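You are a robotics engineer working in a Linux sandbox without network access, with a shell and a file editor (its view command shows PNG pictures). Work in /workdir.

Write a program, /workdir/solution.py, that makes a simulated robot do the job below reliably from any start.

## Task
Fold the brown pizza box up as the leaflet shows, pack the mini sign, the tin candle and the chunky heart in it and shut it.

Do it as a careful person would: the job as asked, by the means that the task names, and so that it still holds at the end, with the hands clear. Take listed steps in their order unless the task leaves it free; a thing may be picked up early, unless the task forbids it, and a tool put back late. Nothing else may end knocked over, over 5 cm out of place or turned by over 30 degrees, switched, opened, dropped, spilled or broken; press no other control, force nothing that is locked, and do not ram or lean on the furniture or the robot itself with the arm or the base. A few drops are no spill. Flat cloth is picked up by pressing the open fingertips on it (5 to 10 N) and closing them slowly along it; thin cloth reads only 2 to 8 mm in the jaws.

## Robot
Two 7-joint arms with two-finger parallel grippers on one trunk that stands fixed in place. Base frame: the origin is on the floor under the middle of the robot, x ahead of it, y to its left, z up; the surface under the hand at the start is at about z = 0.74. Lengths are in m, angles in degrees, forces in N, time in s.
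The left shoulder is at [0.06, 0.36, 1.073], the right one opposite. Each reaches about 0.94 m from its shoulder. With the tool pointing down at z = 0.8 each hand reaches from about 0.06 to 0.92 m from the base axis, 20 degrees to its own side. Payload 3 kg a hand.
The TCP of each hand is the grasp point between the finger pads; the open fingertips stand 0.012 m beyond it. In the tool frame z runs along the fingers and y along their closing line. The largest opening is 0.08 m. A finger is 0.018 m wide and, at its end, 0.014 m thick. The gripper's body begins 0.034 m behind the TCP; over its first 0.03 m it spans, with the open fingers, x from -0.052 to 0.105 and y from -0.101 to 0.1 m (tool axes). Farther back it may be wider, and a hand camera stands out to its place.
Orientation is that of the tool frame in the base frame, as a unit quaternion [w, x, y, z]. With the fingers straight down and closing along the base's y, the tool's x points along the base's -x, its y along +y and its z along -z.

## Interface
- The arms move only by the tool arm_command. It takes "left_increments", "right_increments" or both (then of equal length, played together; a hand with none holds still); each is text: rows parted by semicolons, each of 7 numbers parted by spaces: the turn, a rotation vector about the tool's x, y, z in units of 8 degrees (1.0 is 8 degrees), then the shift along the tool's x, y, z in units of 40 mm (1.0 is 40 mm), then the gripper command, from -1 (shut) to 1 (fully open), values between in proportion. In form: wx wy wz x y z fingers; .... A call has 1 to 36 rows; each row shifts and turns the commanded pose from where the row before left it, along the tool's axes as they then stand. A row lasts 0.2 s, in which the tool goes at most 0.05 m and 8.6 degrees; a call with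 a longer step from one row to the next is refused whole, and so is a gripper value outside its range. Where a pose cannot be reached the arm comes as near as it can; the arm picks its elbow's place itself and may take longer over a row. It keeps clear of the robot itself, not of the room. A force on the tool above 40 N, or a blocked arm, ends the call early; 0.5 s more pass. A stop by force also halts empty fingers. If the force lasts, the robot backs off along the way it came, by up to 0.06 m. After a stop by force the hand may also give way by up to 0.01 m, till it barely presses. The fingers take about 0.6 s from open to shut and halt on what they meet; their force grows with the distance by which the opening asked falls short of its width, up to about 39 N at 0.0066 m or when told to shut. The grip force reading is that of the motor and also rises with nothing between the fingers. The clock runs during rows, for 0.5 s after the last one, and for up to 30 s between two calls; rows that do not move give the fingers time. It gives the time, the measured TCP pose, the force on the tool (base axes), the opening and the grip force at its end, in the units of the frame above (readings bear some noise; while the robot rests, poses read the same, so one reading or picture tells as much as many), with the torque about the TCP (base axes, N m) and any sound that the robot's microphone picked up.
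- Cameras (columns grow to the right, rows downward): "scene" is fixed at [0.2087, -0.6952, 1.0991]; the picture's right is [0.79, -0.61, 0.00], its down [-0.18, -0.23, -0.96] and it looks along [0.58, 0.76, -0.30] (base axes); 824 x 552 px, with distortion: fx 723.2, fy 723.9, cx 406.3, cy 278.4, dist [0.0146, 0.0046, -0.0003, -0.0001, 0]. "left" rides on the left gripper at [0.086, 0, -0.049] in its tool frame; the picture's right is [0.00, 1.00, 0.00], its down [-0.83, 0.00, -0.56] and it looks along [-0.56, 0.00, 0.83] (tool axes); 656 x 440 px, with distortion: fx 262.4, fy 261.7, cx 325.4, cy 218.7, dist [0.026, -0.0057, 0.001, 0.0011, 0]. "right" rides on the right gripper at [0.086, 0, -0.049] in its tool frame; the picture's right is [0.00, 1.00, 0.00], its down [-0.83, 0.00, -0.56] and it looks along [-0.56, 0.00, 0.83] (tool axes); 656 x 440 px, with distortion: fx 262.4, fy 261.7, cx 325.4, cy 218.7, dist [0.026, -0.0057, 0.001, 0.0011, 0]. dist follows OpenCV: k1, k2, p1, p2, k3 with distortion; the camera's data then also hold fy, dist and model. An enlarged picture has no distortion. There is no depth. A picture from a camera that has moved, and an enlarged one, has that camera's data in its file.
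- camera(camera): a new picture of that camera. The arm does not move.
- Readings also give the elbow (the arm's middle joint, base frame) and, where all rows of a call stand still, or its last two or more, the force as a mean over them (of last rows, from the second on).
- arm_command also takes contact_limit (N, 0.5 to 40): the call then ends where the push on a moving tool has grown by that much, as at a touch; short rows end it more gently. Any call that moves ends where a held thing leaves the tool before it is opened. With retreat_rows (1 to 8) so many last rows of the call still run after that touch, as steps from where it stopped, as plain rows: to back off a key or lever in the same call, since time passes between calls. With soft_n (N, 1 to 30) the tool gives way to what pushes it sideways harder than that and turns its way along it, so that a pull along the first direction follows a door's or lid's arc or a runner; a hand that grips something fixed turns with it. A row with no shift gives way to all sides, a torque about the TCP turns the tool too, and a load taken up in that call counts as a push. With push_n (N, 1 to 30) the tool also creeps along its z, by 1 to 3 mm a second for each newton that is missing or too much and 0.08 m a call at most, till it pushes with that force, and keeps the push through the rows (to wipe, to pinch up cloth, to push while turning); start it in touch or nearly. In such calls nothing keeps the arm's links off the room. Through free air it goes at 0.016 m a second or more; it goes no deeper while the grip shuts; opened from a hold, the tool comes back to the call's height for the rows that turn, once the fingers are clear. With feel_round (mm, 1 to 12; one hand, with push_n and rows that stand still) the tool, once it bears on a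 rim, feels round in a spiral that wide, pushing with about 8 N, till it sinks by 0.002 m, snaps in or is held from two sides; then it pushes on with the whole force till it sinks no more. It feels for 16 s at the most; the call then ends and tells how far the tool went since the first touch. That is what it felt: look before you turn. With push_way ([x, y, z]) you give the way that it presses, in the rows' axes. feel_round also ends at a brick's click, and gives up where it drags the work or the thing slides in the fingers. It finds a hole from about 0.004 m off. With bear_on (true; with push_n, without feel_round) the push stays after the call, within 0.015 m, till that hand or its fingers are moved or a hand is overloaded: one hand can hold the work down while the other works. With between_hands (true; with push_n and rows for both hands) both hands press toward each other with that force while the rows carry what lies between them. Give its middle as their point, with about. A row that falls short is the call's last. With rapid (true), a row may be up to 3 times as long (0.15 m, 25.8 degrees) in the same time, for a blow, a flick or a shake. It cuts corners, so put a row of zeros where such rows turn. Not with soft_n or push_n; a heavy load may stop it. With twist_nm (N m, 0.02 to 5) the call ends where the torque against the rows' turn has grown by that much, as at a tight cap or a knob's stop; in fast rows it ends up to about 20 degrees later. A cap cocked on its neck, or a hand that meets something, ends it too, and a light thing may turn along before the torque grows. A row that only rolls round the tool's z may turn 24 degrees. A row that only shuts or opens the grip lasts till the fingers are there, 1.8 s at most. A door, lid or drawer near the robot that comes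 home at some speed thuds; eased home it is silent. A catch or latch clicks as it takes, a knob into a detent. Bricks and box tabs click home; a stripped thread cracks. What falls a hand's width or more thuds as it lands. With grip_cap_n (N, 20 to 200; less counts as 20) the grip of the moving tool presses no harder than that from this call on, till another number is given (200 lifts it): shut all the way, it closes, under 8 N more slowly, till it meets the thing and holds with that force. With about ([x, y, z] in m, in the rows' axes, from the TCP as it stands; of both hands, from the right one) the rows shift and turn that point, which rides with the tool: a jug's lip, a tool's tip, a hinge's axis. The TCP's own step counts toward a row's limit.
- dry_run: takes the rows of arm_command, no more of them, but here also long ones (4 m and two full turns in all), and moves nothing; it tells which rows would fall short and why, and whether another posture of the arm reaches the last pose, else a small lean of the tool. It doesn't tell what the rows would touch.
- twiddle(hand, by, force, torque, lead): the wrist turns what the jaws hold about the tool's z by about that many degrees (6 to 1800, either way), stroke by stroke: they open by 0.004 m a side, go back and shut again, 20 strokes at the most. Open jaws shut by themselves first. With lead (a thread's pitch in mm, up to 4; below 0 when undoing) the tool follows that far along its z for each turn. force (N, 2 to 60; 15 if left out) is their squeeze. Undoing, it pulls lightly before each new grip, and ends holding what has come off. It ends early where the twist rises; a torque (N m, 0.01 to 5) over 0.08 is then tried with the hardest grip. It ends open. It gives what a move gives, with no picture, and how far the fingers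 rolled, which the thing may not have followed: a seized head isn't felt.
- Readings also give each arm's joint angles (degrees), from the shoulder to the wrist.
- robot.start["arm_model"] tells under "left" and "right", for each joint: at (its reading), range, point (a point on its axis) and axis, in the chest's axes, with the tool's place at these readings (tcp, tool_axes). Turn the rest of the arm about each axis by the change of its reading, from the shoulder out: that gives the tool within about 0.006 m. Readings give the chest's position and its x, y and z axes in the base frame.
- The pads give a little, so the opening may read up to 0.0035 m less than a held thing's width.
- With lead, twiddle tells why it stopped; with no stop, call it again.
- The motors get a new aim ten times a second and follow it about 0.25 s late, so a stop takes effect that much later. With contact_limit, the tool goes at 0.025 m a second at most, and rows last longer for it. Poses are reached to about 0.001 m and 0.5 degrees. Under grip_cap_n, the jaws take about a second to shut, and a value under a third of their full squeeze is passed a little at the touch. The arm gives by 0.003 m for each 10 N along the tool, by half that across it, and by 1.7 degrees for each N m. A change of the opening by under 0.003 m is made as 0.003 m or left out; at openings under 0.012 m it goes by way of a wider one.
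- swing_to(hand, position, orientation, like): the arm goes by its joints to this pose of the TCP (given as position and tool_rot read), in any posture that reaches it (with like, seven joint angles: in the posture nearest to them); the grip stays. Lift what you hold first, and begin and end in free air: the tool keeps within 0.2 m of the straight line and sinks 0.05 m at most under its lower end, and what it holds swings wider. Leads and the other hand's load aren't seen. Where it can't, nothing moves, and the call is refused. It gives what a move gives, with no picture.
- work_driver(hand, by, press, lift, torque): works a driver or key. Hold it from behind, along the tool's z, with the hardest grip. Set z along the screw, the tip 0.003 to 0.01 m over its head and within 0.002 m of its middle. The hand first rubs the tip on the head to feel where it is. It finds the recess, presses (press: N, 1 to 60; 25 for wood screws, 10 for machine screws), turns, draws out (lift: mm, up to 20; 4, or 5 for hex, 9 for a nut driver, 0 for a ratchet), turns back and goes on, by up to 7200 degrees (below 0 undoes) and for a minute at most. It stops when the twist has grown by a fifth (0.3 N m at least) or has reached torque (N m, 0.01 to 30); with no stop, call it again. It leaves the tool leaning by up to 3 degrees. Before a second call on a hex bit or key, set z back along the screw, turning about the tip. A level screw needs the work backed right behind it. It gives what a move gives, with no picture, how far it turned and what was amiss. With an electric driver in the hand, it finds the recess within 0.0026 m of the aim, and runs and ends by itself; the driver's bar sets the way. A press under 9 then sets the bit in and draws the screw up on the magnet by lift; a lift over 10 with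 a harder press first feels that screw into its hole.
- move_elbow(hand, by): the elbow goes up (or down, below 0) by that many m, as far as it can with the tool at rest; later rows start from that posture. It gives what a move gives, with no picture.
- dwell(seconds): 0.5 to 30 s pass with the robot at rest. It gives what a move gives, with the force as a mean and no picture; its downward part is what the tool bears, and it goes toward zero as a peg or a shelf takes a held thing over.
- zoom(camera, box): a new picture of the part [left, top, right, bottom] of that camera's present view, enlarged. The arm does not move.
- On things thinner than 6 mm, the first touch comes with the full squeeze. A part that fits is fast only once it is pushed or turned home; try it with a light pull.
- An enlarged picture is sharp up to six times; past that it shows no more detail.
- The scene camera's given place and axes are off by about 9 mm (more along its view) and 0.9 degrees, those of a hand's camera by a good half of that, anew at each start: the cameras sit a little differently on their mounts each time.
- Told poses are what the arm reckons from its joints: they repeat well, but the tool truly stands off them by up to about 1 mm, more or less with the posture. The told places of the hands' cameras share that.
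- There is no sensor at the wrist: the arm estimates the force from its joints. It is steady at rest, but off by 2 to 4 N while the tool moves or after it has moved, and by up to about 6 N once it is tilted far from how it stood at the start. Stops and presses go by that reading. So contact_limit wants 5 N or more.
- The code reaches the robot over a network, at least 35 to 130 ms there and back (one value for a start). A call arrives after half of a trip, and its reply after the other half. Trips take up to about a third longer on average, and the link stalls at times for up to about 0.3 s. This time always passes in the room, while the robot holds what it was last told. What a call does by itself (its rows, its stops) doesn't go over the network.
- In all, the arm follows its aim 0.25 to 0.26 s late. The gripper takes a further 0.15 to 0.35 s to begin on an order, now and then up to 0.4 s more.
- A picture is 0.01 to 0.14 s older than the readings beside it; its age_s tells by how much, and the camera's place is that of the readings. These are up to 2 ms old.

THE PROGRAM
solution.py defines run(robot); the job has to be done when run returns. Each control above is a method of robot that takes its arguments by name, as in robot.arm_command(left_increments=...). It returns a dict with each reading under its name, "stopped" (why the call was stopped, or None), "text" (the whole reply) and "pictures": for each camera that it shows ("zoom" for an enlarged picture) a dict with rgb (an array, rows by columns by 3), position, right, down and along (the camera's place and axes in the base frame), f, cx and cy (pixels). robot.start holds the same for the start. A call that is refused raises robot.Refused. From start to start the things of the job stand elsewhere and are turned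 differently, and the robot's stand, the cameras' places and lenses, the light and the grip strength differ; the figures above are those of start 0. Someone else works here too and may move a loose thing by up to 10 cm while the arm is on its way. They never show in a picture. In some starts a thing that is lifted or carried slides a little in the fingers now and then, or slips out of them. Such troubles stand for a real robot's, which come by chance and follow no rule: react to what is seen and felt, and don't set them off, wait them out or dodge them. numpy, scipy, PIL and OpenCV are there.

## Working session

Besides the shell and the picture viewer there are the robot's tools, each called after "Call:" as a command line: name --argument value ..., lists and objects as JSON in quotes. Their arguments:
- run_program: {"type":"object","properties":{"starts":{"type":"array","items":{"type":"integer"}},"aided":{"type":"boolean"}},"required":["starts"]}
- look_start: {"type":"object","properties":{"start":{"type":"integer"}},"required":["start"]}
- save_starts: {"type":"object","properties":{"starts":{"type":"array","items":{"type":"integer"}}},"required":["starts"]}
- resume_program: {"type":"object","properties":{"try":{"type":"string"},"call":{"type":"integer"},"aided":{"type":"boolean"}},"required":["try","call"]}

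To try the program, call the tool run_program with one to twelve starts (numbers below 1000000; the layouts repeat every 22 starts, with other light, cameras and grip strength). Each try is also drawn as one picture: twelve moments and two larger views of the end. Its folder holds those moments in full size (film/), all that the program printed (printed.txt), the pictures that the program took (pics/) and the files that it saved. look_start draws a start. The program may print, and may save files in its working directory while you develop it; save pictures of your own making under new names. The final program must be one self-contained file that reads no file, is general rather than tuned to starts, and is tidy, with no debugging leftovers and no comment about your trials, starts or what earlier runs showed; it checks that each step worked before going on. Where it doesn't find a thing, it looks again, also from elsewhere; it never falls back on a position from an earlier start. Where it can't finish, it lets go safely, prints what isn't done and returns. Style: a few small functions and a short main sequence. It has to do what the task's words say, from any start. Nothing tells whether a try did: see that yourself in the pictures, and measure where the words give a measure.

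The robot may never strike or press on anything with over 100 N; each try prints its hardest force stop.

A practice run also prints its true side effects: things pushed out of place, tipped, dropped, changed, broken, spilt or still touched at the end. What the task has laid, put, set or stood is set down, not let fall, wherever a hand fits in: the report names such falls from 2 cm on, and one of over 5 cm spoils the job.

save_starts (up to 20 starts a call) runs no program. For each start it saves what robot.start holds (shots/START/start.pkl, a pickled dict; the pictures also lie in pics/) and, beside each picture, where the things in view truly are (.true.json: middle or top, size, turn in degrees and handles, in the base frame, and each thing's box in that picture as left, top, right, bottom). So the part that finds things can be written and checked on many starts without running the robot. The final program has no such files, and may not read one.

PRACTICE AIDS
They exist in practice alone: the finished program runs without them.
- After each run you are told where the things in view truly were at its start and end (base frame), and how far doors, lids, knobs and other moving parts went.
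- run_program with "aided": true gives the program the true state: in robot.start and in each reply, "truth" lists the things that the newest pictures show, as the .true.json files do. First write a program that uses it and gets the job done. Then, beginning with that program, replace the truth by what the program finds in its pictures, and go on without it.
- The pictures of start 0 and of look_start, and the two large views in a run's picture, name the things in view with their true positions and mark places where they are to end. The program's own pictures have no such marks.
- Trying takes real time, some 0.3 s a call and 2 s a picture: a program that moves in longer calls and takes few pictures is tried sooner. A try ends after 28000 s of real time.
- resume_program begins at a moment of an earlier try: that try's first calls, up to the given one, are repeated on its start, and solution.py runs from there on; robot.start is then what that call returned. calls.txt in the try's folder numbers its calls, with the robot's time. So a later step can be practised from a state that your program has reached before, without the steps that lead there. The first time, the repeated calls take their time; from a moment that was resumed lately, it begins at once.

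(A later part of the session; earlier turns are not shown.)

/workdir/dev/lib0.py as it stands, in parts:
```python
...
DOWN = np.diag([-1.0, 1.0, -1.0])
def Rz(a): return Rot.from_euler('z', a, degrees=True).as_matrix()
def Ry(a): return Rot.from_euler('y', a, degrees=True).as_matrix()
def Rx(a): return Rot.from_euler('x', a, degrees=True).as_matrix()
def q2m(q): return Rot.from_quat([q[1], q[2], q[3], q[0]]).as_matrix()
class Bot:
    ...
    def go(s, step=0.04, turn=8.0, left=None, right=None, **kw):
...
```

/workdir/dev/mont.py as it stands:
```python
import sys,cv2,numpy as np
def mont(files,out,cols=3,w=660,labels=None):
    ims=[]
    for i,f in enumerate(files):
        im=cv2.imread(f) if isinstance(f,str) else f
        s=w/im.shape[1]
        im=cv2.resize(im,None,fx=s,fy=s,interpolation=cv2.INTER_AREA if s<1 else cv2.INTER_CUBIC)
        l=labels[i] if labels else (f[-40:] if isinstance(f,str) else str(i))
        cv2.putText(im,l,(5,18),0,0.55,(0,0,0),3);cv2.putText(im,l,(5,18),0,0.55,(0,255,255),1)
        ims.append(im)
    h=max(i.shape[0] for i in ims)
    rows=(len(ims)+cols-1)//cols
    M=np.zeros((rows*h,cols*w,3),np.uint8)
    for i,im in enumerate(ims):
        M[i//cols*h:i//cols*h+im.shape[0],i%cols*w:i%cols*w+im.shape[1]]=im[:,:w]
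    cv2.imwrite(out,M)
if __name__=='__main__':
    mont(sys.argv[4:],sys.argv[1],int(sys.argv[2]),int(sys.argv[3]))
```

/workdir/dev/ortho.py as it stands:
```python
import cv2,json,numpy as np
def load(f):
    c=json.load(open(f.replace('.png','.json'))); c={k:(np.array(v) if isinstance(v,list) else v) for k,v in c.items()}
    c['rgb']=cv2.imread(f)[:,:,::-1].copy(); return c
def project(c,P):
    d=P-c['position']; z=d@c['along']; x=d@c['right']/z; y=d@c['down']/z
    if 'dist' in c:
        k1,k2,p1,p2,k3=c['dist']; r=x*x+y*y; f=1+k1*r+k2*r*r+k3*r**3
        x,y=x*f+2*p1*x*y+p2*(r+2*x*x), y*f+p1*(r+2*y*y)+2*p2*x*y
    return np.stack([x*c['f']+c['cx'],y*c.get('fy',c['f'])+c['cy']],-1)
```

View /workdir/dev/m1.jpg

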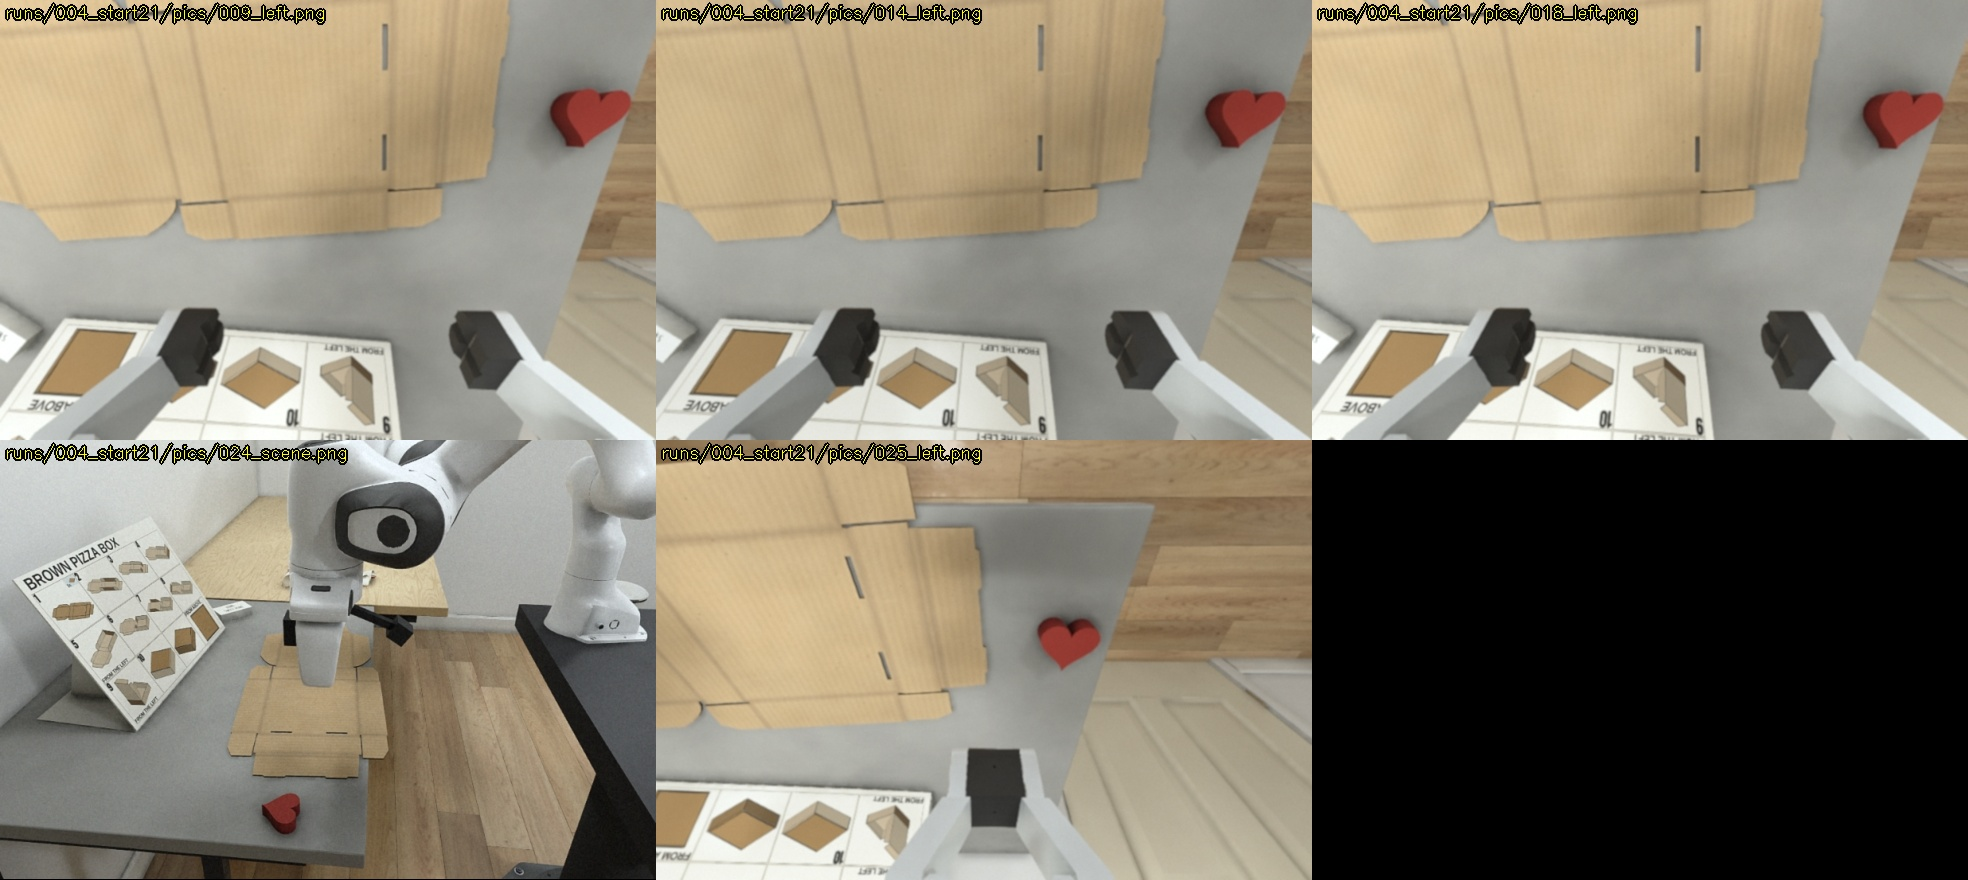

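```bash
cd /workdir; cat >> dev/lib0.py <<'E'
TOP = 0.74
class Box:
    def __init__(s, truth):
        T = {t['name']: t for t in truth}
        s.o = np.array(T['brown pizza box']['centre'][:2]+[TOP]); s.yaw = T['brown pizza box']['yaw']+180
        pts = {'brown pizza box lid flap':(0,-332.1),'brown pizza box lid':(0,-226.3),'brown pizza box inner wall':(0,170),'brown pizza box right side':(-110.6,0),'brown pizza box left side':(110.6,0),'brown pizza box':(0,0),'brown pizza box right front ear':(-110.5,117.4),'brown pizza box front wall':(0,115.8),'brown pizza box right lid wing':(-100.8,-229.4),'brown pizza box left lid wing':(100.8,-229.4),'brown pizza box back wall':(0,-115.8)}
        if all(abs(t.get('now',0))<1 for t in truth):
            A = np.array([v for k,v in pts.items() if k in T])/1000; B = np.array([T[k]['centre'][:2] for k in pts if k in T])
            a = A-A.mean(0); b = B-B.mean(0)
            s.yaw = np.degrees(np.arctan2((a[:,0]*b[:,1]-a[:,1]*b[:,0]).sum(), (a*b).sum()))
            s.o[:2] = B.mean(0)-Rz(s.yaw)[:2,:2]@A.mean(0)
        s.R = Rz(s.yaw)
    def P(s, x, y, z): return s.o + s.R @ np.array([x, y, z])/1000
    def tip(s, x, y, z, R=DOWN, g=None):
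        R = s.R @ R
        return (s.P(x, y, z) - R[:, 2]*0.012, R, g)
def state(robot, cam='scene', tag=''):
    r = robot.camera(camera=cam)
    T = r.get('truth', [])
    bx = [t for t in T if t['name']=='brown pizza box']
    print(tag, {t['name'][16:]: t['now'] for t in T if 'now' in t and abs(t['now'])>0.6}, [(t['centre'], t['yaw'], t['tilt']) for t in bx])
    return T
def F(r, h): return np.array(r[h+'_wrist_force'])
E
cat dev/lib0.py > solution.py; cat >> solution.py <<'E'
def run(robot):
    b = Bot(robot); B = Box(robot.start['truth']); print(B.o, B.yaw)
    for h,y in (('left',0.08),('right',-0.08),('right',-0.25)):
        o='right' if h=='left' else 'left'
        r = b.go(**{h:[(B.P(-40,y*1000,260), B.R@Ry(15)@DOWN, None)], o:[([0.5,-0.35 if o=='right' else 0.35,1.05],DOWN,None)]})
        print(r[h+'_position'])
        robot.camera(camera=h)
        for box in ([160,40,490,260],[160,140,490,360]):
            robot.zoom(camera=h, box=box)
    # hold with right, lift near side with left
    r = b.go(right=[B.tip(0,-40,100,Rx(25)@Rz(90)@DOWN,-1),B.tip(0,-40,15,Rx(25)@Rz(90)@DOWN,-1)], left=[([0.5,0.3,1.0],DOWN,-1)])
    r = b.go(right=[B.tip(0,-40,0,Rx(25)@Rz(90)@DOWN,-1)], contact_limit=6)
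    print(r['text'])
    robot.camera(camera='scene')
    robot.zoom(camera='scene',box=[250,100,650,400])
E
```

```text
(no output)
```

Call:
run_program --starts '[19]' --aided true

```text
start 19: the program ran to its end; ended at 13 s after 16 calls; force stops 0; side effects: shipper is still touched; picture: runs/005_start19/film.png
truly, at the start (base frame, m): brown pizza box middle [0.608, 0.016, 0.741], turned -173.0 degrees; mini sign middle [0.538, -0.375, 0.751], turned -118.0 degrees; brown pizza box inside top [0.608, 0.014, 0.743], turned -173.0 degrees; tin candle middle [0.875, -0.31, 0.756], turned -101.0 degrees; chunky heart middle [0.712, 0.261, 0.75], turned -158.0 degrees; brown pizza box wall top middle [0.591, 0.158, 0.741], turned to -0.0 degrees (shut 90.0, open 0.0); brown pizza box inner wall middle [0.588, 0.185, 0.741], turned to 0.0 degrees (shut 90.0, open 0.0); brown pizza box front wall middle [0.594, 0.131, 0.741], turned to -0.0 degrees (shut 90.0, open 0.0); brown pizza box right front ear middle [0.484, 0.12, 0.741], turned to -0.0 degrees (shut 90.0, open 0.0); brown pizza box left front ear middle [0.704, 0.146, 0.741], turned to -0.0 degrees (shut 90.0, open 0.0); brown pizza box right lid wing middle [0.535, -0.224, 0.741], turned to 0.0 degrees (shut 90.0, open 0.0); brown pizza box right side middle [0.498, 0.003, 0.741], turned to 0.0 degrees (shut 90.0, open 0.0); brown pizza box right back ear middle [0.512, -0.111, 0.741], turned to 0.0 degrees (shut 90.0, open 0.0); brown pizza box left side middle [0.718, 0.029, 0.741], turned to 0.0 degrees (shut 90.0, open 0.0); brown pizza box lid middle [0.635, -0.209, 0.741], turned to 0.0 degrees (shut 90.0, open 0.0); brown pizza box back wall middle [0.622, -0.099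, 0.741], turned to -0.0 degrees (shut 90.0, open 0.0)
truly, at the end (base frame, m): brown pizza box middle [0.608, 0.016, 0.741], turned -173.0 degrees; mini sign middle [0.538, -0.375, 0.751], turned -118.0 degrees; brown pizza box inside top [0.608, 0.014, 0.743], turned -173.0 degrees; tin candle middle [0.875, -0.31, 0.756], turned -101.0 degrees; chunky heart middle [0.712, 0.261, 0.75], turned -158.0 degrees; brown pizza box back wall middle [0.622, -0.099, 0.741], turned to 0.0 degrees (shut 90.0, open 0.0); brown pizza box right side middle [0.498, 0.003, 0.742], turned to 0.0 degrees (shut 90.0, open 0.0); brown pizza box left side middle [0.718, 0.029, 0.742], turned to 0.0 degrees (shut 90.0, open 0.0); brown pizza box right back ear middle [0.512, -0.111, 0.742], turned to 0.0 degrees (shut 90.0, open 0.0); brown pizza box left back ear middle [0.731, -0.085, 0.742], turned to 0.0 degrees (shut 90.0, open 0.0); brown pizza box front wall middle [0.595, 0.131, 0.742], turned to 0.0 degrees (shut 90.0, open 0.0); brown pizza box lid middle [0.635, -0.209, 0.742], turned to -0.0 degrees (shut 90.0, open 0.0); brown pizza box wall top middle [0.591, 0.158, 0.742], turned to 0.0 degrees (shut 90.0, open 0.0); brown pizza box right front ear middle [0.485, 0.12, 0.742], turned to -0.0 degrees (shut 90.0, open 0.0); brown pizza box left front ear middle [0.704, 0.146, 0.742], turned to -0.0 degrees (shut 90.0, open 0.0); brown pizza box right lid wing middle [0.535, -0.224, 0.741], turned to 0.0 degrees (shut 90.0, open 0.0)
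truly, parts that move: brown pizza box wall top turns from 90 (shut) to 0 (open) degrees: -0 at the start, -0 to -0 on the way, 0 at the end; brown pizza box inner wall turns from 90 (shut) to 0 (open) degrees: 0 at the start, 0 to 0 on the way, 0 at the end; brown pizza box front wall turns from 90 (shut) to 0 (open) degrees: -0 at the start, -0 to -0 on the way, 0 at the end; brown pizza box right front ear turns from 90 (shut) to 0 (open) degrees: -0 at the start, -0 to -0 on the way, -0 at the end; brown pizza box left front ear turns from 90 (shut) to 0 (open) degrees: -0 at the start, -0 to -0 on the way, -0 at the end; brown pizza box right lid wing turns from 90 (shut) to 0 (open) degrees: 0 at the start, 0 to 0 on the way, 0 at the end; brown pizza box right side turns from 90 (shut) to 0 (open) degrees: 0 at the start, 0 to 0 on the way, 0 at the end; brown pizza box right back ear turns from 90 (shut) to 0 (open) degrees: 0 at the start, 0 to 0 on the way, 0 at the end
[0.608 0.016 0.74 ] 6.810140798320756
[0.5585, 0.0904, 0.9999]
[0.5779, -0.0688, 1.0]
[0.598, -0.2358, 0.9997]
stopped stopped in row 1 (right hand): the force on the tool changed by as much as was asked; the commanded pose now lies on the row's line, as far along as the tool got
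time: 13.3
left_position: [0.5001, 0.2997, 1.0006]
left_tool_rot: [0.001, 0.0, 1.0, 0.0]
left_wrist_force: [2.0, -0.3, 1.3]
left_torque: [-0.06, 0.16, 0.03]
left_width: 0.0
left_finger_force: 20.7
left_joint angles: [8.8, -12.3, -1.0, 143.7, -0.2, 48.5, 7.9]
left_elbow: [0.0728, 0.359, 1.3989]
right_position: [0.6138, -0.0295, 0.7584]
right_tool_rot: [-0.145, 0.731, -0.648, -0.159]
right_wrist_force: [-0.5, -0.8, 0.5]
right_torque: [-0.07, 0.14, -0.12]
right_width: 0.0
right_finger_force: 21.2
right_joint angles: [0.7, 48.1, 28.2, 108.9, 9.8, 21.0, -86.5]
right_elbow: [0.3428, -0.3171, 1.2299]
right joints allow a turn about the tool's z of: [240.0, -160.0]
chest position: [0.0002, -0.0, 1.0731]
chest axes: [[1.0, 0.0, 0.0], [0.0, 1.0, 0.0], [0.0, 0.0, 1.0]]
stopped in row 1 (right hand): the force on the tool changed by as much as was asked; the commanded pose now lies on the row's line, as far along as the tool got
```

```bash
cd /workdir; P=runs/005_start19/pics; ls $P | grep png; python3 - <<'E'
import sys; sys.path.insert(0,'dev')
from ortho import *
import glob
P='runs/005_start19/pics/'
yaw=np.radians(6.81); o=np.array([0.608,0.016,0.743])
ex=np.array([np.cos(yaw),np.sin(yaw),0]); ey=np.array([-np.sin(yaw),np.cos(yaw),0])
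S=3200
u=np.arange(-0.37,0.22,1/S); v=np.arange(-0.15,0.15,1/S)
U,V=np.meshgrid(u,v)
Pw=o+U[...,None]*ey+V[...,None]*ex
out=np.zeros(U.shape+(3,),np.uint8)
Z=sorted(glob.glob(P+'*_zoom.png'))
for f,(lo,hi) in zip(Z,((0,1),(0,1),(-0.17,0),(-0.17,0),(-1,-0.17),(-1,-0.17))):
    c=load(f); q=project(c,Pw).astype(np.float32)
    im=cv2.remap(c['rgb'],q[...,0],q[...,1],cv2.INTER_CUBIC)
    m=(q[...,0]>1)&(q[...,0]<654)&(q[...,1]>1)&(q[...,1]<436)&(U>lo)&(U<=hi)&(out.sum(-1)==0)
    out[m]=im[m]
out=out[:,:,::-1].copy()
for a in np.arange(-0.36,0.22,0.02):
    x=int(round((a+0.37)*S)); cv2.line(out,(x,0),(x,15),(0,255,255)); cv2.putText(out,'%d'%round(a*1000),(x-15,30),0,0.45,(0,255,255))
for a in np.arange(-0.14,0.15,0.02):
    y=int(round((a+0.15)*S)); cv2.line(out,(0,y),(15,y),(0,255,255)); cv2.putText(out,'%d'%round(a*1000),(18,y+4),0,0.45,(0,255,255))
cv2.imwrite('dev/m1.jpg',out)
E
```

```text
000_left.png
000_right.png
000_scene.png
002_left.png
003_zoom.png
004_zoom.png
006_right.png
007_zoom.png
008_zoom.png
011_right.png
012_zoom.png
013_zoom.png
017_scene.png
018_zoom.png
```

View /workdir/dev/m1.jpg

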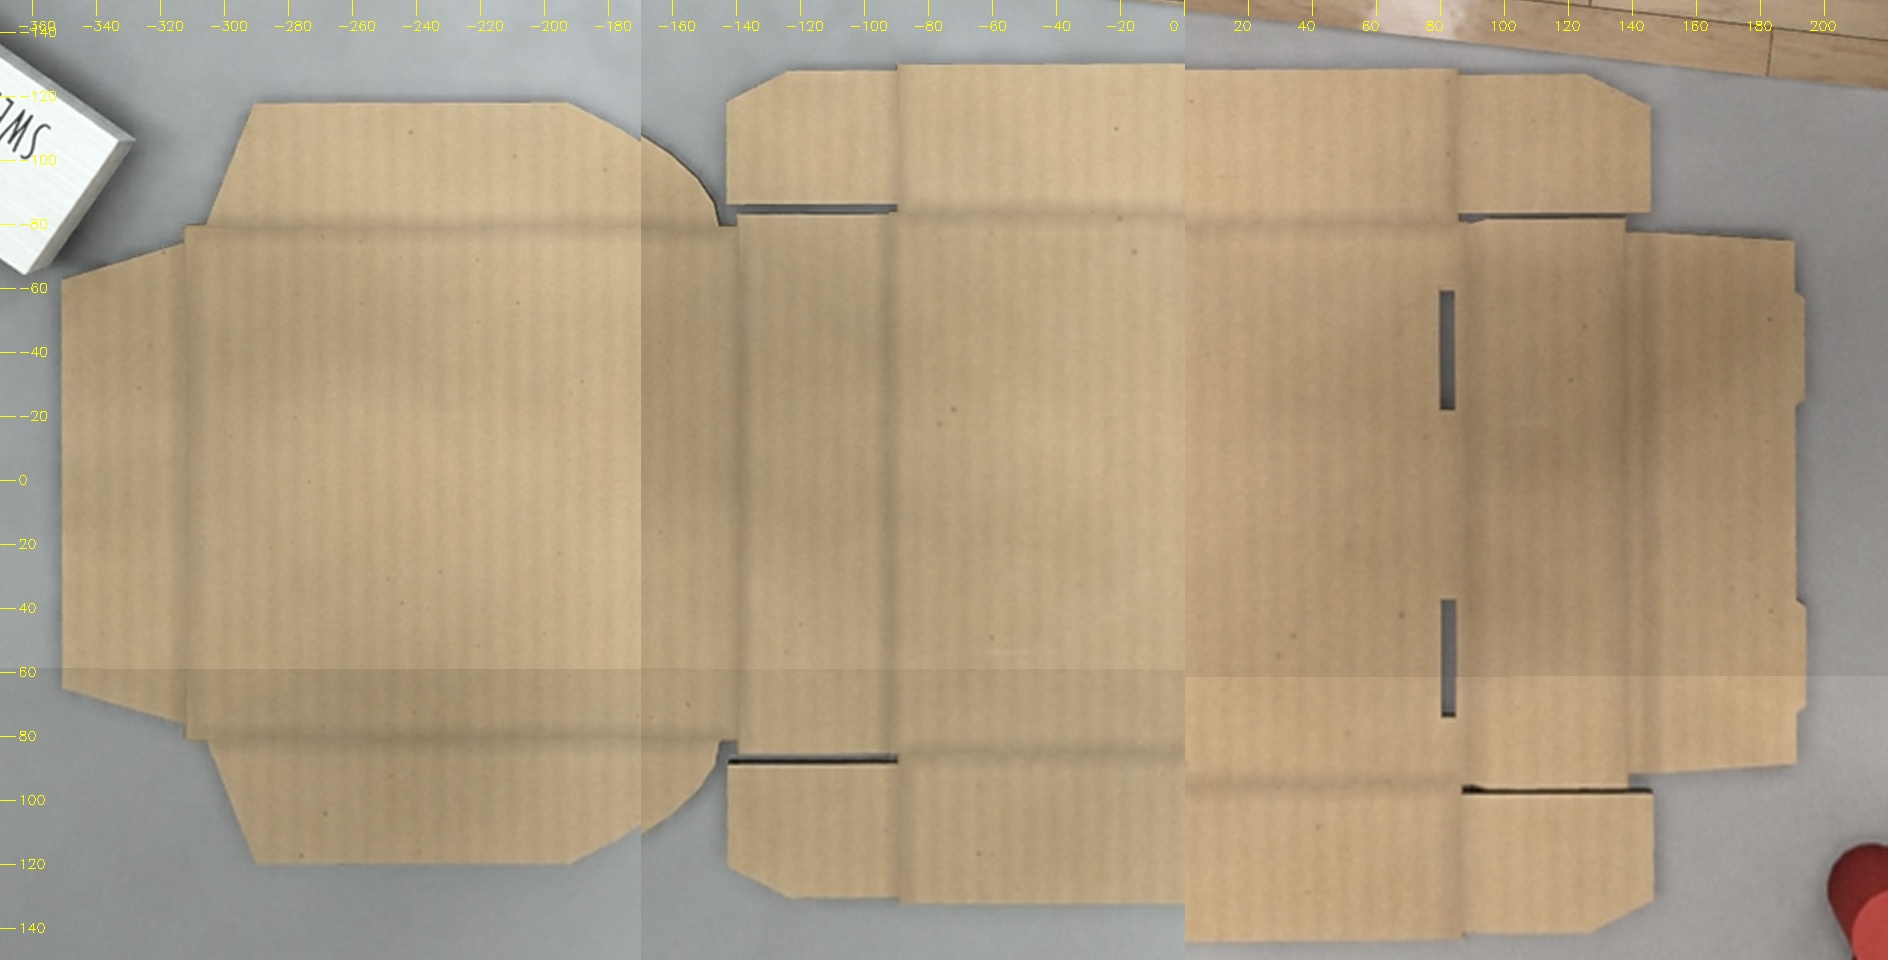

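```bash
cd /workdir; cat dev/lib0.py > solution.py; cat >> solution.py <<'E'
def run(robot):
    b = Bot(robot); B = Box(robot.start['truth']); print(B.o, B.yaw)
    RH = Rx(30)@Rz(90)@DOWN
    r = b.go(right=[B.tip(30,-50,100,RH,0.5),B.tip(30,-50,12,RH,0.5)], left=[B.tip(-150,20,100,DOWN,-1),B.tip(-150,20,10,DOWN,-1)])
    r = b.go(right=[(None,None,None)]*4, push_n=12, bear_on=True, push_way=list((B.R@RH).T@[0,0,-1]))
    print(r['text'][-200:], F(r,'right'), r['right_position'])
    r = b.go(left=[B.tip(-150,20,-3)], contact_limit=5)
    print(r['left_position'], F(r,'left'))
    robot.zoom(camera='scene',box=[330,250,650,460])
    r = b.go(left=[B.tip(-150,20,0.5),B.tip(-143,20,0.5)],step=0.003)
    print(r['left_position'], F(r,'left'))
    def arc(a, rad=47.3): return B.tip(-86.6-9-rad*np.cos(np.radians(a)),20,0.5+rad*np.sin(np.radians(a))*0.85)
    for a0,a1 in ((0,10),(10,30),(30,50)):
        r = b.go(left=[arc(a) for a in np.linspace(a0,a1,5)[1:]]+[(None,None,None)]*2)
        print(a1, r['left_position'], F(r,'left'))
        state(robot)
    robot.zoom(camera='scene',box=[330,250,650,460])
E
```

```text
(no output)
```

Call:
run_program --starts '[19]' --aided true

```text
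start 19: the program ran to its end; ended at 14 s after 12 calls; force stops 0; side effects: shipper is still touched; picture: runs/006_start19/film.png
truly, at the start (base frame, m): brown pizza box middle [0.608, 0.016, 0.741], turned -173.0 degrees; mini sign middle [0.538, -0.375, 0.751], turned -118.0 degrees; brown pizza box inside top [0.608, 0.014, 0.743], turned -173.0 degrees; tin candle middle [0.875, -0.31, 0.756], turned -101.0 degrees; chunky heart middle [0.712, 0.261, 0.75], turned -158.0 degrees; brown pizza box wall top middle [0.591, 0.158, 0.741], turned to -0.0 degrees (shut 90.0, open 0.0); brown pizza box inner wall middle [0.588, 0.185, 0.741], turned to 0.0 degrees (shut 90.0, open 0.0); brown pizza box front wall middle [0.594, 0.131, 0.741], turned to -0.0 degrees (shut 90.0, open 0.0); brown pizza box right front ear middle [0.484, 0.12, 0.741], turned to -0.0 degrees (shut 90.0, open 0.0); brown pizza box left front ear middle [0.704, 0.146, 0.741], turned to -0.0 degrees (shut 90.0, open 0.0); brown pizza box right lid wing middle [0.535, -0.224, 0.741], turned to 0.0 degrees (shut 90.0, open 0.0); brown pizza box right side middle [0.498, 0.003, 0.741], turned to 0.0 degrees (shut 90.0, open 0.0); brown pizza box right back ear middle [0.512, -0.111, 0.741], turned to 0.0 degrees (shut 90.0, open 0.0); brown pizza box left side middle [0.718, 0.029, 0.741], turned to 0.0 degrees (shut 90.0, open 0.0); brown pizza box lid middle [0.635, -0.209, 0.741], turned to 0.0 degrees (shut 90.0, open 0.0); brown pizza box back wall middle [0.622, -0.099, 0.741], turned to -0.0 degrees (shut 90.0, open 0.0)
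truly, at the end (base frame, m): brown pizza box middle [0.609, 0.016, 0.741], turned -173.0 degrees; brown pizza box inside top [0.609, 0.015, 0.743], turned -173.0 degrees; tin candle middle [0.875, -0.31, 0.756], turned -101.0 degrees; chunky heart middle [0.712, 0.261, 0.75], turned -158.0 degrees; brown pizza box right side middle [0.499, 0.003, 0.742], turned to 0.1 degrees (shut 90.0, open 0.0); brown pizza box back wall middle [0.622, -0.099, 0.741], turned to 0.1 degrees (shut 90.0, open 0.0); brown pizza box left side middle [0.719, 0.029, 0.741], turned to 0.0 degrees (shut 90.0, open 0.0); brown pizza box left back ear middle [0.732, -0.085, 0.741], turned to 0.0 degrees (shut 90.0, open 0.0); brown pizza box right front ear middle [0.485, 0.12, 0.742], turned to -0.0 degrees (shut 90.0, open 0.0); brown pizza box right back ear middle [0.513, -0.111, 0.742], turned to 0.0 degrees (shut 90.0, open 0.0); brown pizza box front wall middle [0.595, 0.131, 0.742], turned to -0.0 degrees (shut 90.0, open 0.0); brown pizza box lid middle [0.636, -0.208, 0.742], turned to -0.0 degrees (shut 90.0, open 0.0); brown pizza box wall top middle [0.592, 0.158, 0.742], turned to -0.0 degrees (shut 90.0, open 0.0); brown pizza box left lid wing middle [0.736, -0.2, 0.741], turned to 0.0 degrees (shut 90.0, open 0.0); brown pizza box left front ear middle [0.705, 0.146, 0.742], turned to -0.0 degrees (shut 90.0, open 0.0); brown pizza box inner wall middle [0.589, 0.185, 0.742], turned to -0.0 degrees (shut 90.0, open 0.0)
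truly, parts that move: brown pizza box wall top turns from 90 (shut) to 0 (open) degrees: -0 at the start, -0 to -0 on the way, -0 at the end; brown pizza box inner wall turns from 90 (shut) to 0 (open) degrees: 0 at the start, 0 to 0 on the way, -0 at the end; brown pizza box front wall turns from 90 (shut) to 0 (open) degrees: -0 at the start, -0 to -0 on the way, -0 at the end; brown pizza box right front ear turns from 90 (shut) to 0 (open) degrees: -0 at the start, -0 to -0 on the way, -0 at the end; brown pizza box left front ear turns from 90 (shut) to 0 (open) degrees: -0 at the start, -0 to -0 on the way, -0 at the end; brown pizza box right lid wing turns from 90 (shut) to 0 (open) degrees: 0 at the start, 0 to 0 on the way, 0 at the end; brown pizza box right side turns from 90 (shut) to 0 (open) degrees: 0 at the start, 0 to 0.1 on the way, 0.1 at the end; brown pizza box right back ear turns from 90 (shut) to 0 (open) degrees: 0 at the start, 0 to 0 on the way, 0 at the end
[0.608 0.016 0.74 ] 6.810140798320756
 [0.345, -0.3021, 1.221]
right joints allow a turn about the tool's z of: [240.0, -160.0]
chest position: [-0.0002, -0.0, 1.0731]
chest axes: [[1.0, 0.0, 0.0004], [0.0, 1.0, 0.0], [-0.0004, 0.0, 1.0]] [-6.  -2.9 12.3] [0.6445, -0.0363, 0.7584]
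stopped stopped in row 1 (left hand): the force on the tool changed by as much as was asked; the commanded pose now lies on the row's line, as far along as the tool got
[0.457, 0.0182, 0.7523] [2.3 0.1 1.1]
[0.463, 0.0183, 0.7527] [ 1.4 -0.5  0.9]
10 [0.465, 0.0185, 0.7593] [ 2.3 -0.6  0.9]
 {} [([0.609, 0.016, 0.741], -173.0, 0)]
30 [0.4696, 0.0208, 0.7725] [ 1.8 -0.5  0.9]
 {} [([0.609, 0.016, 0.741], -173.0, 0)]
50 [0.4807, 0.0205, 0.7831] [2.2 0.  0.9]
 {} [([0.609, 0.016, 0.741], -173.0, 0)]
```

```bash
cd /workdir; P=runs/006_start19/pics; ls $P | grep png; python3 dev/mont.py dev/m1.jpg 2 824 $P/*zoom.png; cat runs/006_start19/calls.txt
```

```text
000_left.png
000_right.png
000_scene.png
005_zoom.png
008_scene.png
010_scene.png
012_scene.png
013_zoom.png
1 3.8 s arm_command
2 5.2 s arm_command
3 6.5 s arm_command
4 6.6 s zoom
5 8.0 s arm_command
6 9.7 s arm_command
7 9.8 s camera
8 11.6 s arm_command
9 11.7 s camera
10 13.5 s arm_command
11 13.5 s camera
12 13.6 s zoom
```

View /workdir/dev/m1.jpg

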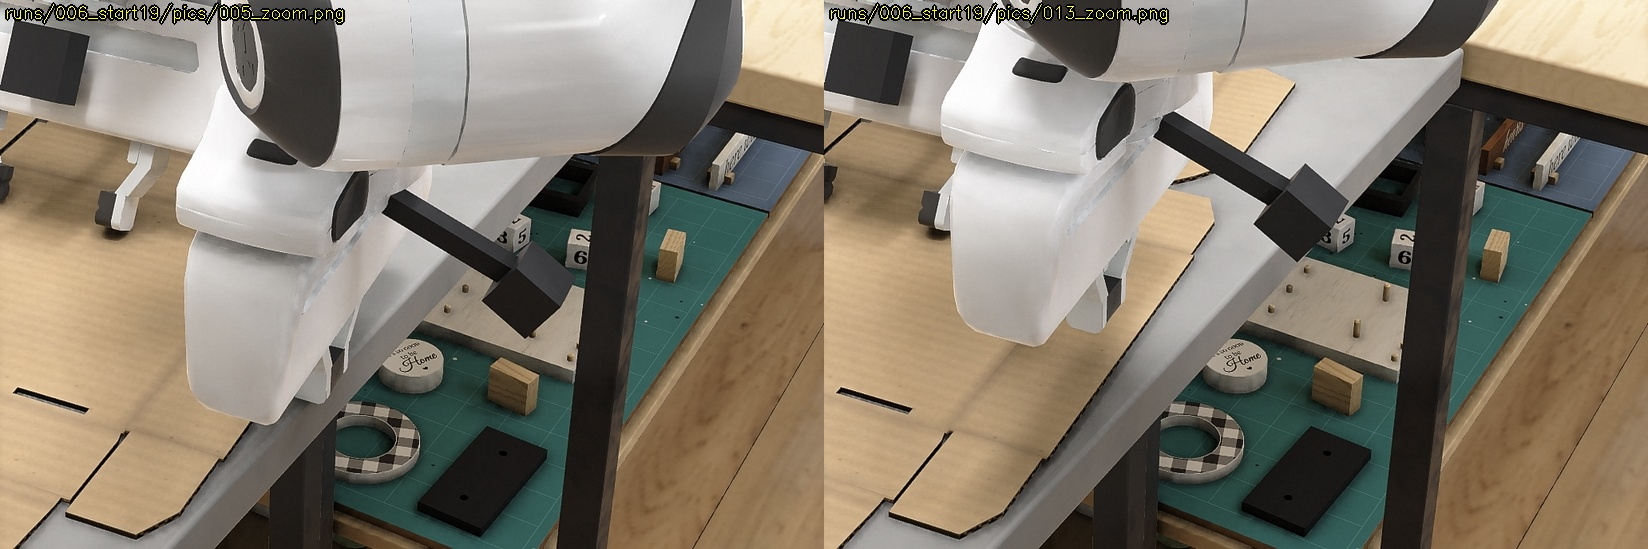

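```bash
cd /workdir; cat >> dev/lib0.py <<'E'
def box_at(x, y, yaw):
    B = Box.__new__(Box); B.o = np.array([x, y, TOP]); B.yaw = yaw; B.R = Rz(yaw); return B
def loc(B, r, h):
    R = q2m(r[h+'_tool_rot']); return np.round(B.R.T @ (np.array(r[h+'_position'])+R[:,2]*0.012-B.o)*1000, 1)
HOLD=[(None,None,None)]
E
cat dev/lib0.py > solution.py; cat >> solution.py <<'E'
def run(robot):
    b = Bot(robot); B = box_at(0.609,0.016,6.81); b.g={'left':-1,'right':0.5}
    for x in (-145,-143,-142,-141,-140,-139):
        r = b.go(left=[B.tip(x,20,0.0)]+HOLD*2,step=0.003)
        print(x, loc(B,r,'left'), F(r,'left'), F(r,'right'))
        if F(r,'left')[0]<-3: break
    x0=x
    def arc(a): 
        rad=-x0-86.6-9
        return B.tip(-86.6-9-rad*np.cos(np.radians(a)),20,rad*np.sin(np.radians(a)))
    for a0,a1 in ((0,5),(5,10),(10,30),(30,50)):
        r = b.go(left=[arc(a) for a in np.linspace(a0,a1,5)[1:]]+[(None,None,None)]*2)
        print(a1, loc(B,r,'left'), F(r,'left'))
        state(robot)
    robot.zoom(camera='scene',box=[330,250,650,460])
E
```

```text
(no output)
```

Call:
resume_program --try "006_start19" --call 3 --aided true

```text
start 19: the program ran to its end; ended at 19 s after 13 calls; force stops 0; side effects: shipper is still touched; picture: runs/007_start19/film.png
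truly, at the start (base frame, m): brown pizza box middle [0.608, 0.016, 0.741], turned -173.0 degrees; mini sign middle [0.538, -0.375, 0.751], turned -118.0 degrees; brown pizza box inside top [0.608, 0.014, 0.743], turned -173.0 degrees; tin candle middle [0.875, -0.31, 0.756], turned -101.0 degrees; chunky heart middle [0.712, 0.261, 0.75], turned -158.0 degrees; brown pizza box wall top middle [0.591, 0.158, 0.741], turned to -0.0 degrees (shut 90.0, open 0.0); brown pizza box inner wall middle [0.588, 0.185, 0.741], turned to 0.0 degrees (shut 90.0, open 0.0); brown pizza box front wall middle [0.594, 0.131, 0.741], turned to -0.0 degrees (shut 90.0, open 0.0); brown pizza box right front ear middle [0.484, 0.12, 0.741], turned to -0.0 degrees (shut 90.0, open 0.0); brown pizza box left front ear middle [0.704, 0.146, 0.741], turned to -0.0 degrees (shut 90.0, open 0.0); brown pizza box right lid wing middle [0.535, -0.224, 0.741], turned to 0.0 degrees (shut 90.0, open 0.0); brown pizza box right side middle [0.498, 0.003, 0.741], turned to 0.0 degrees (shut 90.0, open 0.0); brown pizza box right back ear middle [0.512, -0.111, 0.741], turned to 0.0 degrees (shut 90.0, open 0.0); brown pizza box left side middle [0.718, 0.029, 0.741], turned to 0.0 degrees (shut 90.0, open 0.0); brown pizza box lid middle [0.635, -0.209, 0.741], turned to 0.0 degrees (shut 90.0, open 0.0); brown pizza box back wall middle [0.622, -0.099, 0.741], turned to -0.0 degrees (shut 90.0, open 0.0)
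truly, at the end (base frame, m): brown pizza box middle [0.612, 0.016, 0.741], turned -174.0 degrees; brown pizza box inside top [0.612, 0.015, 0.743], turned -174.0 degrees; tin candle middle [0.875, -0.31, 0.756], turned -101.0 degrees; chunky heart middle [0.712, 0.261, 0.75], turned -158.0 degrees; brown pizza box right side middle [0.502, 0.004, 0.742], turned to 0.1 degrees (shut 90.0, open 0.0); brown pizza box back wall middle [0.624, -0.099, 0.741], turned to 0.1 degrees (shut 90.0, open 0.0); brown pizza box left side middle [0.722, 0.028, 0.742], turned to 0.0 degrees (shut 90.0, open 0.0); brown pizza box left back ear middle [0.734, -0.086, 0.742], turned to 0.0 degrees (shut 90.0, open 0.0); brown pizza box right front ear middle [0.489, 0.121, 0.742], turned to 0.0 degrees (shut 90.0, open 0.0); brown pizza box right back ear middle [0.514, -0.11, 0.742], turned to 0.0 degrees (shut 90.0, open 0.0); brown pizza box front wall middle [0.599, 0.131, 0.742], turned to -0.0 degrees (shut 90.0, open 0.0); brown pizza box lid middle [0.636, -0.209, 0.742], turned to -0.0 degrees (shut 90.0, open 0.0); brown pizza box wall top middle [0.596, 0.159, 0.742], turned to -0.0 degrees (shut 90.0, open 0.0); brown pizza box left lid wing middle [0.737, -0.201, 0.742], turned to 0.0 degrees (shut 90.0, open 0.0); brown pizza box left front ear middle [0.709, 0.145, 0.742], turned to -0.0 degrees (shut 90.0, open 0.0); brown pizza box inner wall middle [0.593, 0.185, 0.742], turned to -0.0 degrees (shut 90.0, open 0.0)
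truly, parts that move: brown pizza box wall top turns from 90 (shut) to 0 (open) degrees: -0 at the start, -0 to -0 on the way, -0 at the end; brown pizza box inner wall turns from 90 (shut) to 0 (open) degrees: 0 at the start, 0 to 0 on the way, -0 at the end; brown pizza box front wall turns from 90 (shut) to 0 (open) degrees: -0 at the start, -0 to -0 on the way, -0 at the end; brown pizza box right front ear turns from 90 (shut) to 0 (open) degrees: -0 at the start, -0 to -0 on the way, 0 at the end; brown pizza box left front ear turns from 90 (shut) to 0 (open) degrees: -0 at the start, -0 to -0 on the way, -0 at the end; brown pizza box right lid wing turns from 90 (shut) to 0 (open) degrees: 0 at the start, 0 to 0 on the way, 0 at the end; brown pizza box right side turns from 90 (shut) to 0 (open) degrees: 0 at the start, 0 to 6.4 on the way, 0.1 at the end; brown pizza box right back ear turns from 90 (shut) to 0 (open) degrees: 0 at the start, 0 to 0 on the way, 0 at the end
-145 [-145.6   19.3    0.3] [-0.3 -0.9  3.9] [-5.  -2.4 12.1]
-143 [-143.3   20.2    0.3] [-0.6 -1.   4.8] [-4.6 -2.2 11.8]
-142 [-142.3   20.3    0.3] [-2.1  0.1  5.6] [-1.3 -0.8 11.1]
-141 [-141.9   20.4    0.3] [-3.9  0.1  6.1] [ 0.  -0.6 12.4]
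5 [-141.3   20.3    1.1] [-3.8  0.6  0.6]
 {'right side': 0.9} [([0.611, 0.016, 0.741], -174.0, 0)]
10 [-140.    19.7    7.8] [-3.7 -0.4  0.4]
 {'right side': 6.4} [([0.611, 0.016, 0.741], -174.0, 0)]
30 [-133.    19.6   24.4] [ 0.7 -0.9  1.9]
 {} [([0.612, 0.016, 0.741], -174.0, 0)]
50 [-124.6   19.5   34.6] [ 1.1 -2.   1.7]
 {} [([0.612, 0.016, 0.741], -174.0, 0)]
```

```bash
cd /workdir; cat dev/lib0.py > solution.py; cat >> solution.py <<'E'
def run(robot):
    b = Bot(robot); B = box_at(0.609,0.016,6.81); b.g={'left':-1,'right':0.5}
    r = b.go(left=[B.tip(-141,20,0.5)]+HOLD*2,step=0.003)
    print(loc(B,r,'left'), F(r,'left'), F(r,'right'))
    for seg in ([(-140.5,3),(-139.5,6)],[(-138,9),(-136,12)],[(-133,16),(-129,20)],[(-124,23),(-118,25)],[(-110,28)]):
        r = b.go(left=[B.tip(x,20,z) for x,z in seg]+HOLD*2,step=0.003)
        print(seg[-1], loc(B,r,'left'), F(r,'left'))
        state(robot)
    r = b.go(left=[B.tip(-150,20,25)]+HOLD*2,step=0.01); state(robot,tag='released')
    for x in (-98,-85):
        r = b.go(left=[B.tip(-150,20,15),B.tip(-125,20,20),B.tip(x,20,32)]+HOLD*2,step=0.01); print(loc(B,r,'left'), F(r,'left')); state(robot)
        r = b.go(left=[B.tip(-150,20,25)]+HOLD*2,step=0.01); state(robot,tag='released')
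    robot.dwell(seconds=10);state(robot,tag='10 s')
    robot.zoom(camera='scene',box=[330,250,650,460])
E
```

```text
(no output)
```

Call:
resume_program --try "006_start19" --call 3 --aided true

```text
start 19: the program ran to its end; ended at 41 s after 24 calls; force stops 0; side effects: shipper is still touched; picture: runs/008_start19/film.png
truly, at the start (base frame, m): brown pizza box middle [0.608, 0.016, 0.741], turned -173.0 degrees; mini sign middle [0.538, -0.375, 0.751], turned -118.0 degrees; brown pizza box inside top [0.608, 0.014, 0.743], turned -173.0 degrees; tin candle middle [0.875, -0.31, 0.756], turned -101.0 degrees; chunky heart middle [0.712, 0.261, 0.75], turned -158.0 degrees; brown pizza box wall top middle [0.591, 0.158, 0.741], turned to -0.0 degrees (shut 90.0, open 0.0); brown pizza box inner wall middle [0.588, 0.185, 0.741], turned to 0.0 degrees (shut 90.0, open 0.0); brown pizza box front wall middle [0.594, 0.131, 0.741], turned to -0.0 degrees (shut 90.0, open 0.0); brown pizza box right front ear middle [0.484, 0.12, 0.741], turned to -0.0 degrees (shut 90.0, open 0.0); brown pizza box left front ear middle [0.704, 0.146, 0.741], turned to -0.0 degrees (shut 90.0, open 0.0); brown pizza box right lid wing middle [0.535, -0.224, 0.741], turned to 0.0 degrees (shut 90.0, open 0.0); brown pizza box right side middle [0.498, 0.003, 0.741], turned to 0.0 degrees (shut 90.0, open 0.0); brown pizza box right back ear middle [0.512, -0.111, 0.741], turned to 0.0 degrees (shut 90.0, open 0.0); brown pizza box left side middle [0.718, 0.029, 0.741], turned to 0.0 degrees (shut 90.0, open 0.0); brown pizza box lid middle [0.635, -0.209, 0.741], turned to 0.0 degrees (shut 90.0, open 0.0); brown pizza box back wall middle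 [0.622, -0.099, 0.741], turned to -0.0 degrees (shut 90.0, open 0.0)
truly, at the end (base frame, m): brown pizza box middle [0.613, 0.016, 0.741], turned -174.0 degrees; brown pizza box inside top [0.613, 0.015, 0.743], turned -174.0 degrees; tin candle middle [0.875, -0.31, 0.756], turned -101.0 degrees; chunky heart middle [0.712, 0.261, 0.75], turned -158.0 degrees; brown pizza box right side middle [0.503, 0.005, 0.742], turned to 0.0 degrees (shut 90.0, open 0.0); brown pizza box back wall middle [0.625, -0.099, 0.741], turned to 0.0 degrees (shut 90.0, open 0.0); brown pizza box left side middle [0.723, 0.028, 0.742], turned to 0.0 degrees (shut 90.0, open 0.0); brown pizza box left back ear middle [0.735, -0.087, 0.742], turned to 0.1 degrees (shut 90.0, open 0.0); brown pizza box right front ear middle [0.491, 0.122, 0.742], turned to -0.0 degrees (shut 90.0, open 0.0); brown pizza box right back ear middle [0.515, -0.11, 0.742], turned to 0.0 degrees (shut 90.0, open 0.0); brown pizza box lid middle [0.636, -0.209, 0.742], turned to -0.0 degrees (shut 90.0, open 0.0); brown pizza box front wall middle [0.601, 0.132, 0.742], turned to -0.0 degrees (shut 90.0, open 0.0); brown pizza box left lid wing middle [0.737, -0.202, 0.741], turned to 0.0 degrees (shut 90.0, open 0.0); brown pizza box left front ear middle [0.711, 0.144, 0.742], turned to -0.0 degrees (shut 90.0, open 0.0); brown pizza box wall top middle [0.599, 0.159, 0.742], turned to -0.0 degrees (shut 90.0, open 0.0); brown pizza box right lid wing middle [0.536, -0.222, 0.742], turned to -0.0 degrees (shut 90.0, open 0.0)
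truly, parts that move: brown pizza box wall top turns from 90 (shut) to 0 (open) degrees: -0 at the start, -0 to -0 on the way, -0 at the end; brown pizza box inner wall turns from 90 (shut) to 0 (open) degrees: 0 at the start, 0 to 0 on the way, -0 at the end; brown pizza box front wall turns from 90 (shut) to 0 (open) degrees: -0 at the start, -0 to -0 on the way, -0 at the end; brown pizza box right front ear turns from 90 (shut) to 0 (open) degrees: -0 at the start, -0 to -0 on the way, -0 at the end; brown pizza box left front ear turns from 90 (shut) to 0 (open) degrees: -0 at the start, -0 to -0 on the way, -0 at the end; brown pizza box right lid wing turns from 90 (shut) to 0 (open) degrees: 0 at the start, 0 to 0 on the way, -0 at the end; brown pizza box right side turns from 90 (shut) to 0 (open) degrees: 0 at the start, 0 to 3.8 on the way, 0 at the end; brown pizza box right back ear turns from 90 (shut) to 0 (open) degrees: 0 at the start, 0 to 0 on the way, 0 at the end
[-142.2   20.     0.7] [-1.2 -0.4  0.6] [-1.6 -2.  12. ]
(-139.5, 6) [-140.6   19.7    4.9] [-2.2 -0.5 -0.8]
 {'right side': 3.8} [([0.611, 0.016, 0.741], -174.0, 0)]
(-136, 12) [-133.7   20.2   13.2] [ 1.4 -0.2 -0.2]
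 {} [([0.613, 0.016, 0.741], -174.0, 0)]
(-129, 20) [-129.5   19.9   20.2] [ 1.3 -0.3 -0.1]
 {} [([0.613, 0.016, 0.741], -174.0, 0)]
(-118, 25) [-118.1   19.3   24.4] [ 0.7 -0.7  0.7]
 {} [([0.613, 0.016, 0.741], -174.0, 0)]
(-110, 28) [-109.8   20.4   28.3] [ 0.1 -1.   2. ]
 {} [([0.613, 0.016, 0.741], -174.0, 0)]
released {} [([0.613, 0.016, 0.741], -174.0, 0)]
[-99.   19.5  31.3] [1.5 0.2 0.1]
 {} [([0.613, 0.016, 0.741], -174.0, 0)]
released {} [([0.613, 0.016, 0.741], -174.0, 0)]
[-85.   19.2  31.7] [ 1.  -1.2  1.2]
 {} [([0.613, 0.016, 0.741], -174.0, 0)]
released {} [([0.613, 0.016, 0.741], -174.0, 0)]
10 s {} [([0.613, 0.016, 0.741], -174.0, 0)]
```

```bash
cd /workdir; cat dev/lib0.py > solution.py; cat >> solution.py <<'E'
def run(robot):
    b = Bot(robot)
    # the right camera looks at the left fingers
    b.go(right=[([0.50,-0.14,0.93],Rx(55)@Rz(90)@DOWN,1)], left=[([0.5,0.12,0.95],Rz(90)@DOWN,0)])
    def z(cam='right', n=40):
        r=robot.camera(camera=cam); c=r['pictures'][cam]
        d=np.array(b.last['left_position'])-c['position']; u=c['cx']+c['f']*(d@c['right'])/(d@c['along']); v=c['cy']+c['f']*(d@c['down'])/(d@c['along'])
        print(u,v,np.linalg.norm(d), b.last['left_position'], b.last['left_tool_rot'], b.last['left_width'])
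        robot.zoom(camera=cam,box=[int(u-1.5*n),int(v-n),int(u+1.5*n),int(v+n)])
    b.go(right=[([0.50,-0.02,0.87],Rx(56)@Rz(-90)@DOWN,1)], left=[([0.5,0.07,0.96],Rz(90)@DOWN,0)]) if 0 else None
    z()
    b.go(left=[([0.5,0.12,0.95],DOWN,0)]); z()
    robot.zoom(camera='left',box=[230,290,420,420])
    z('scene',45)
E
python3 - <<'E'
import re
s=open('solution.py').read()
s=s.replace("b.go(right=[([0.50,-0.14,0.93],Rx(55)@Rz(90)@DOWN,1)], left=[([0.5,0.12,0.95],Rz(90)@DOWN,0)])","b.go(right=[([0.50,-0.03,0.93],Rx(50)@Rz(90)@DOWN,1)], left=[([0.5,0.06,0.98],Rz(90)@DOWN,0)])").replace("[0.5,0.12,0.95],DOWN","[0.5,0.1,0.98],DOWN")
open('solution.py','w').write(s)
E
```

```text
(no output)
```

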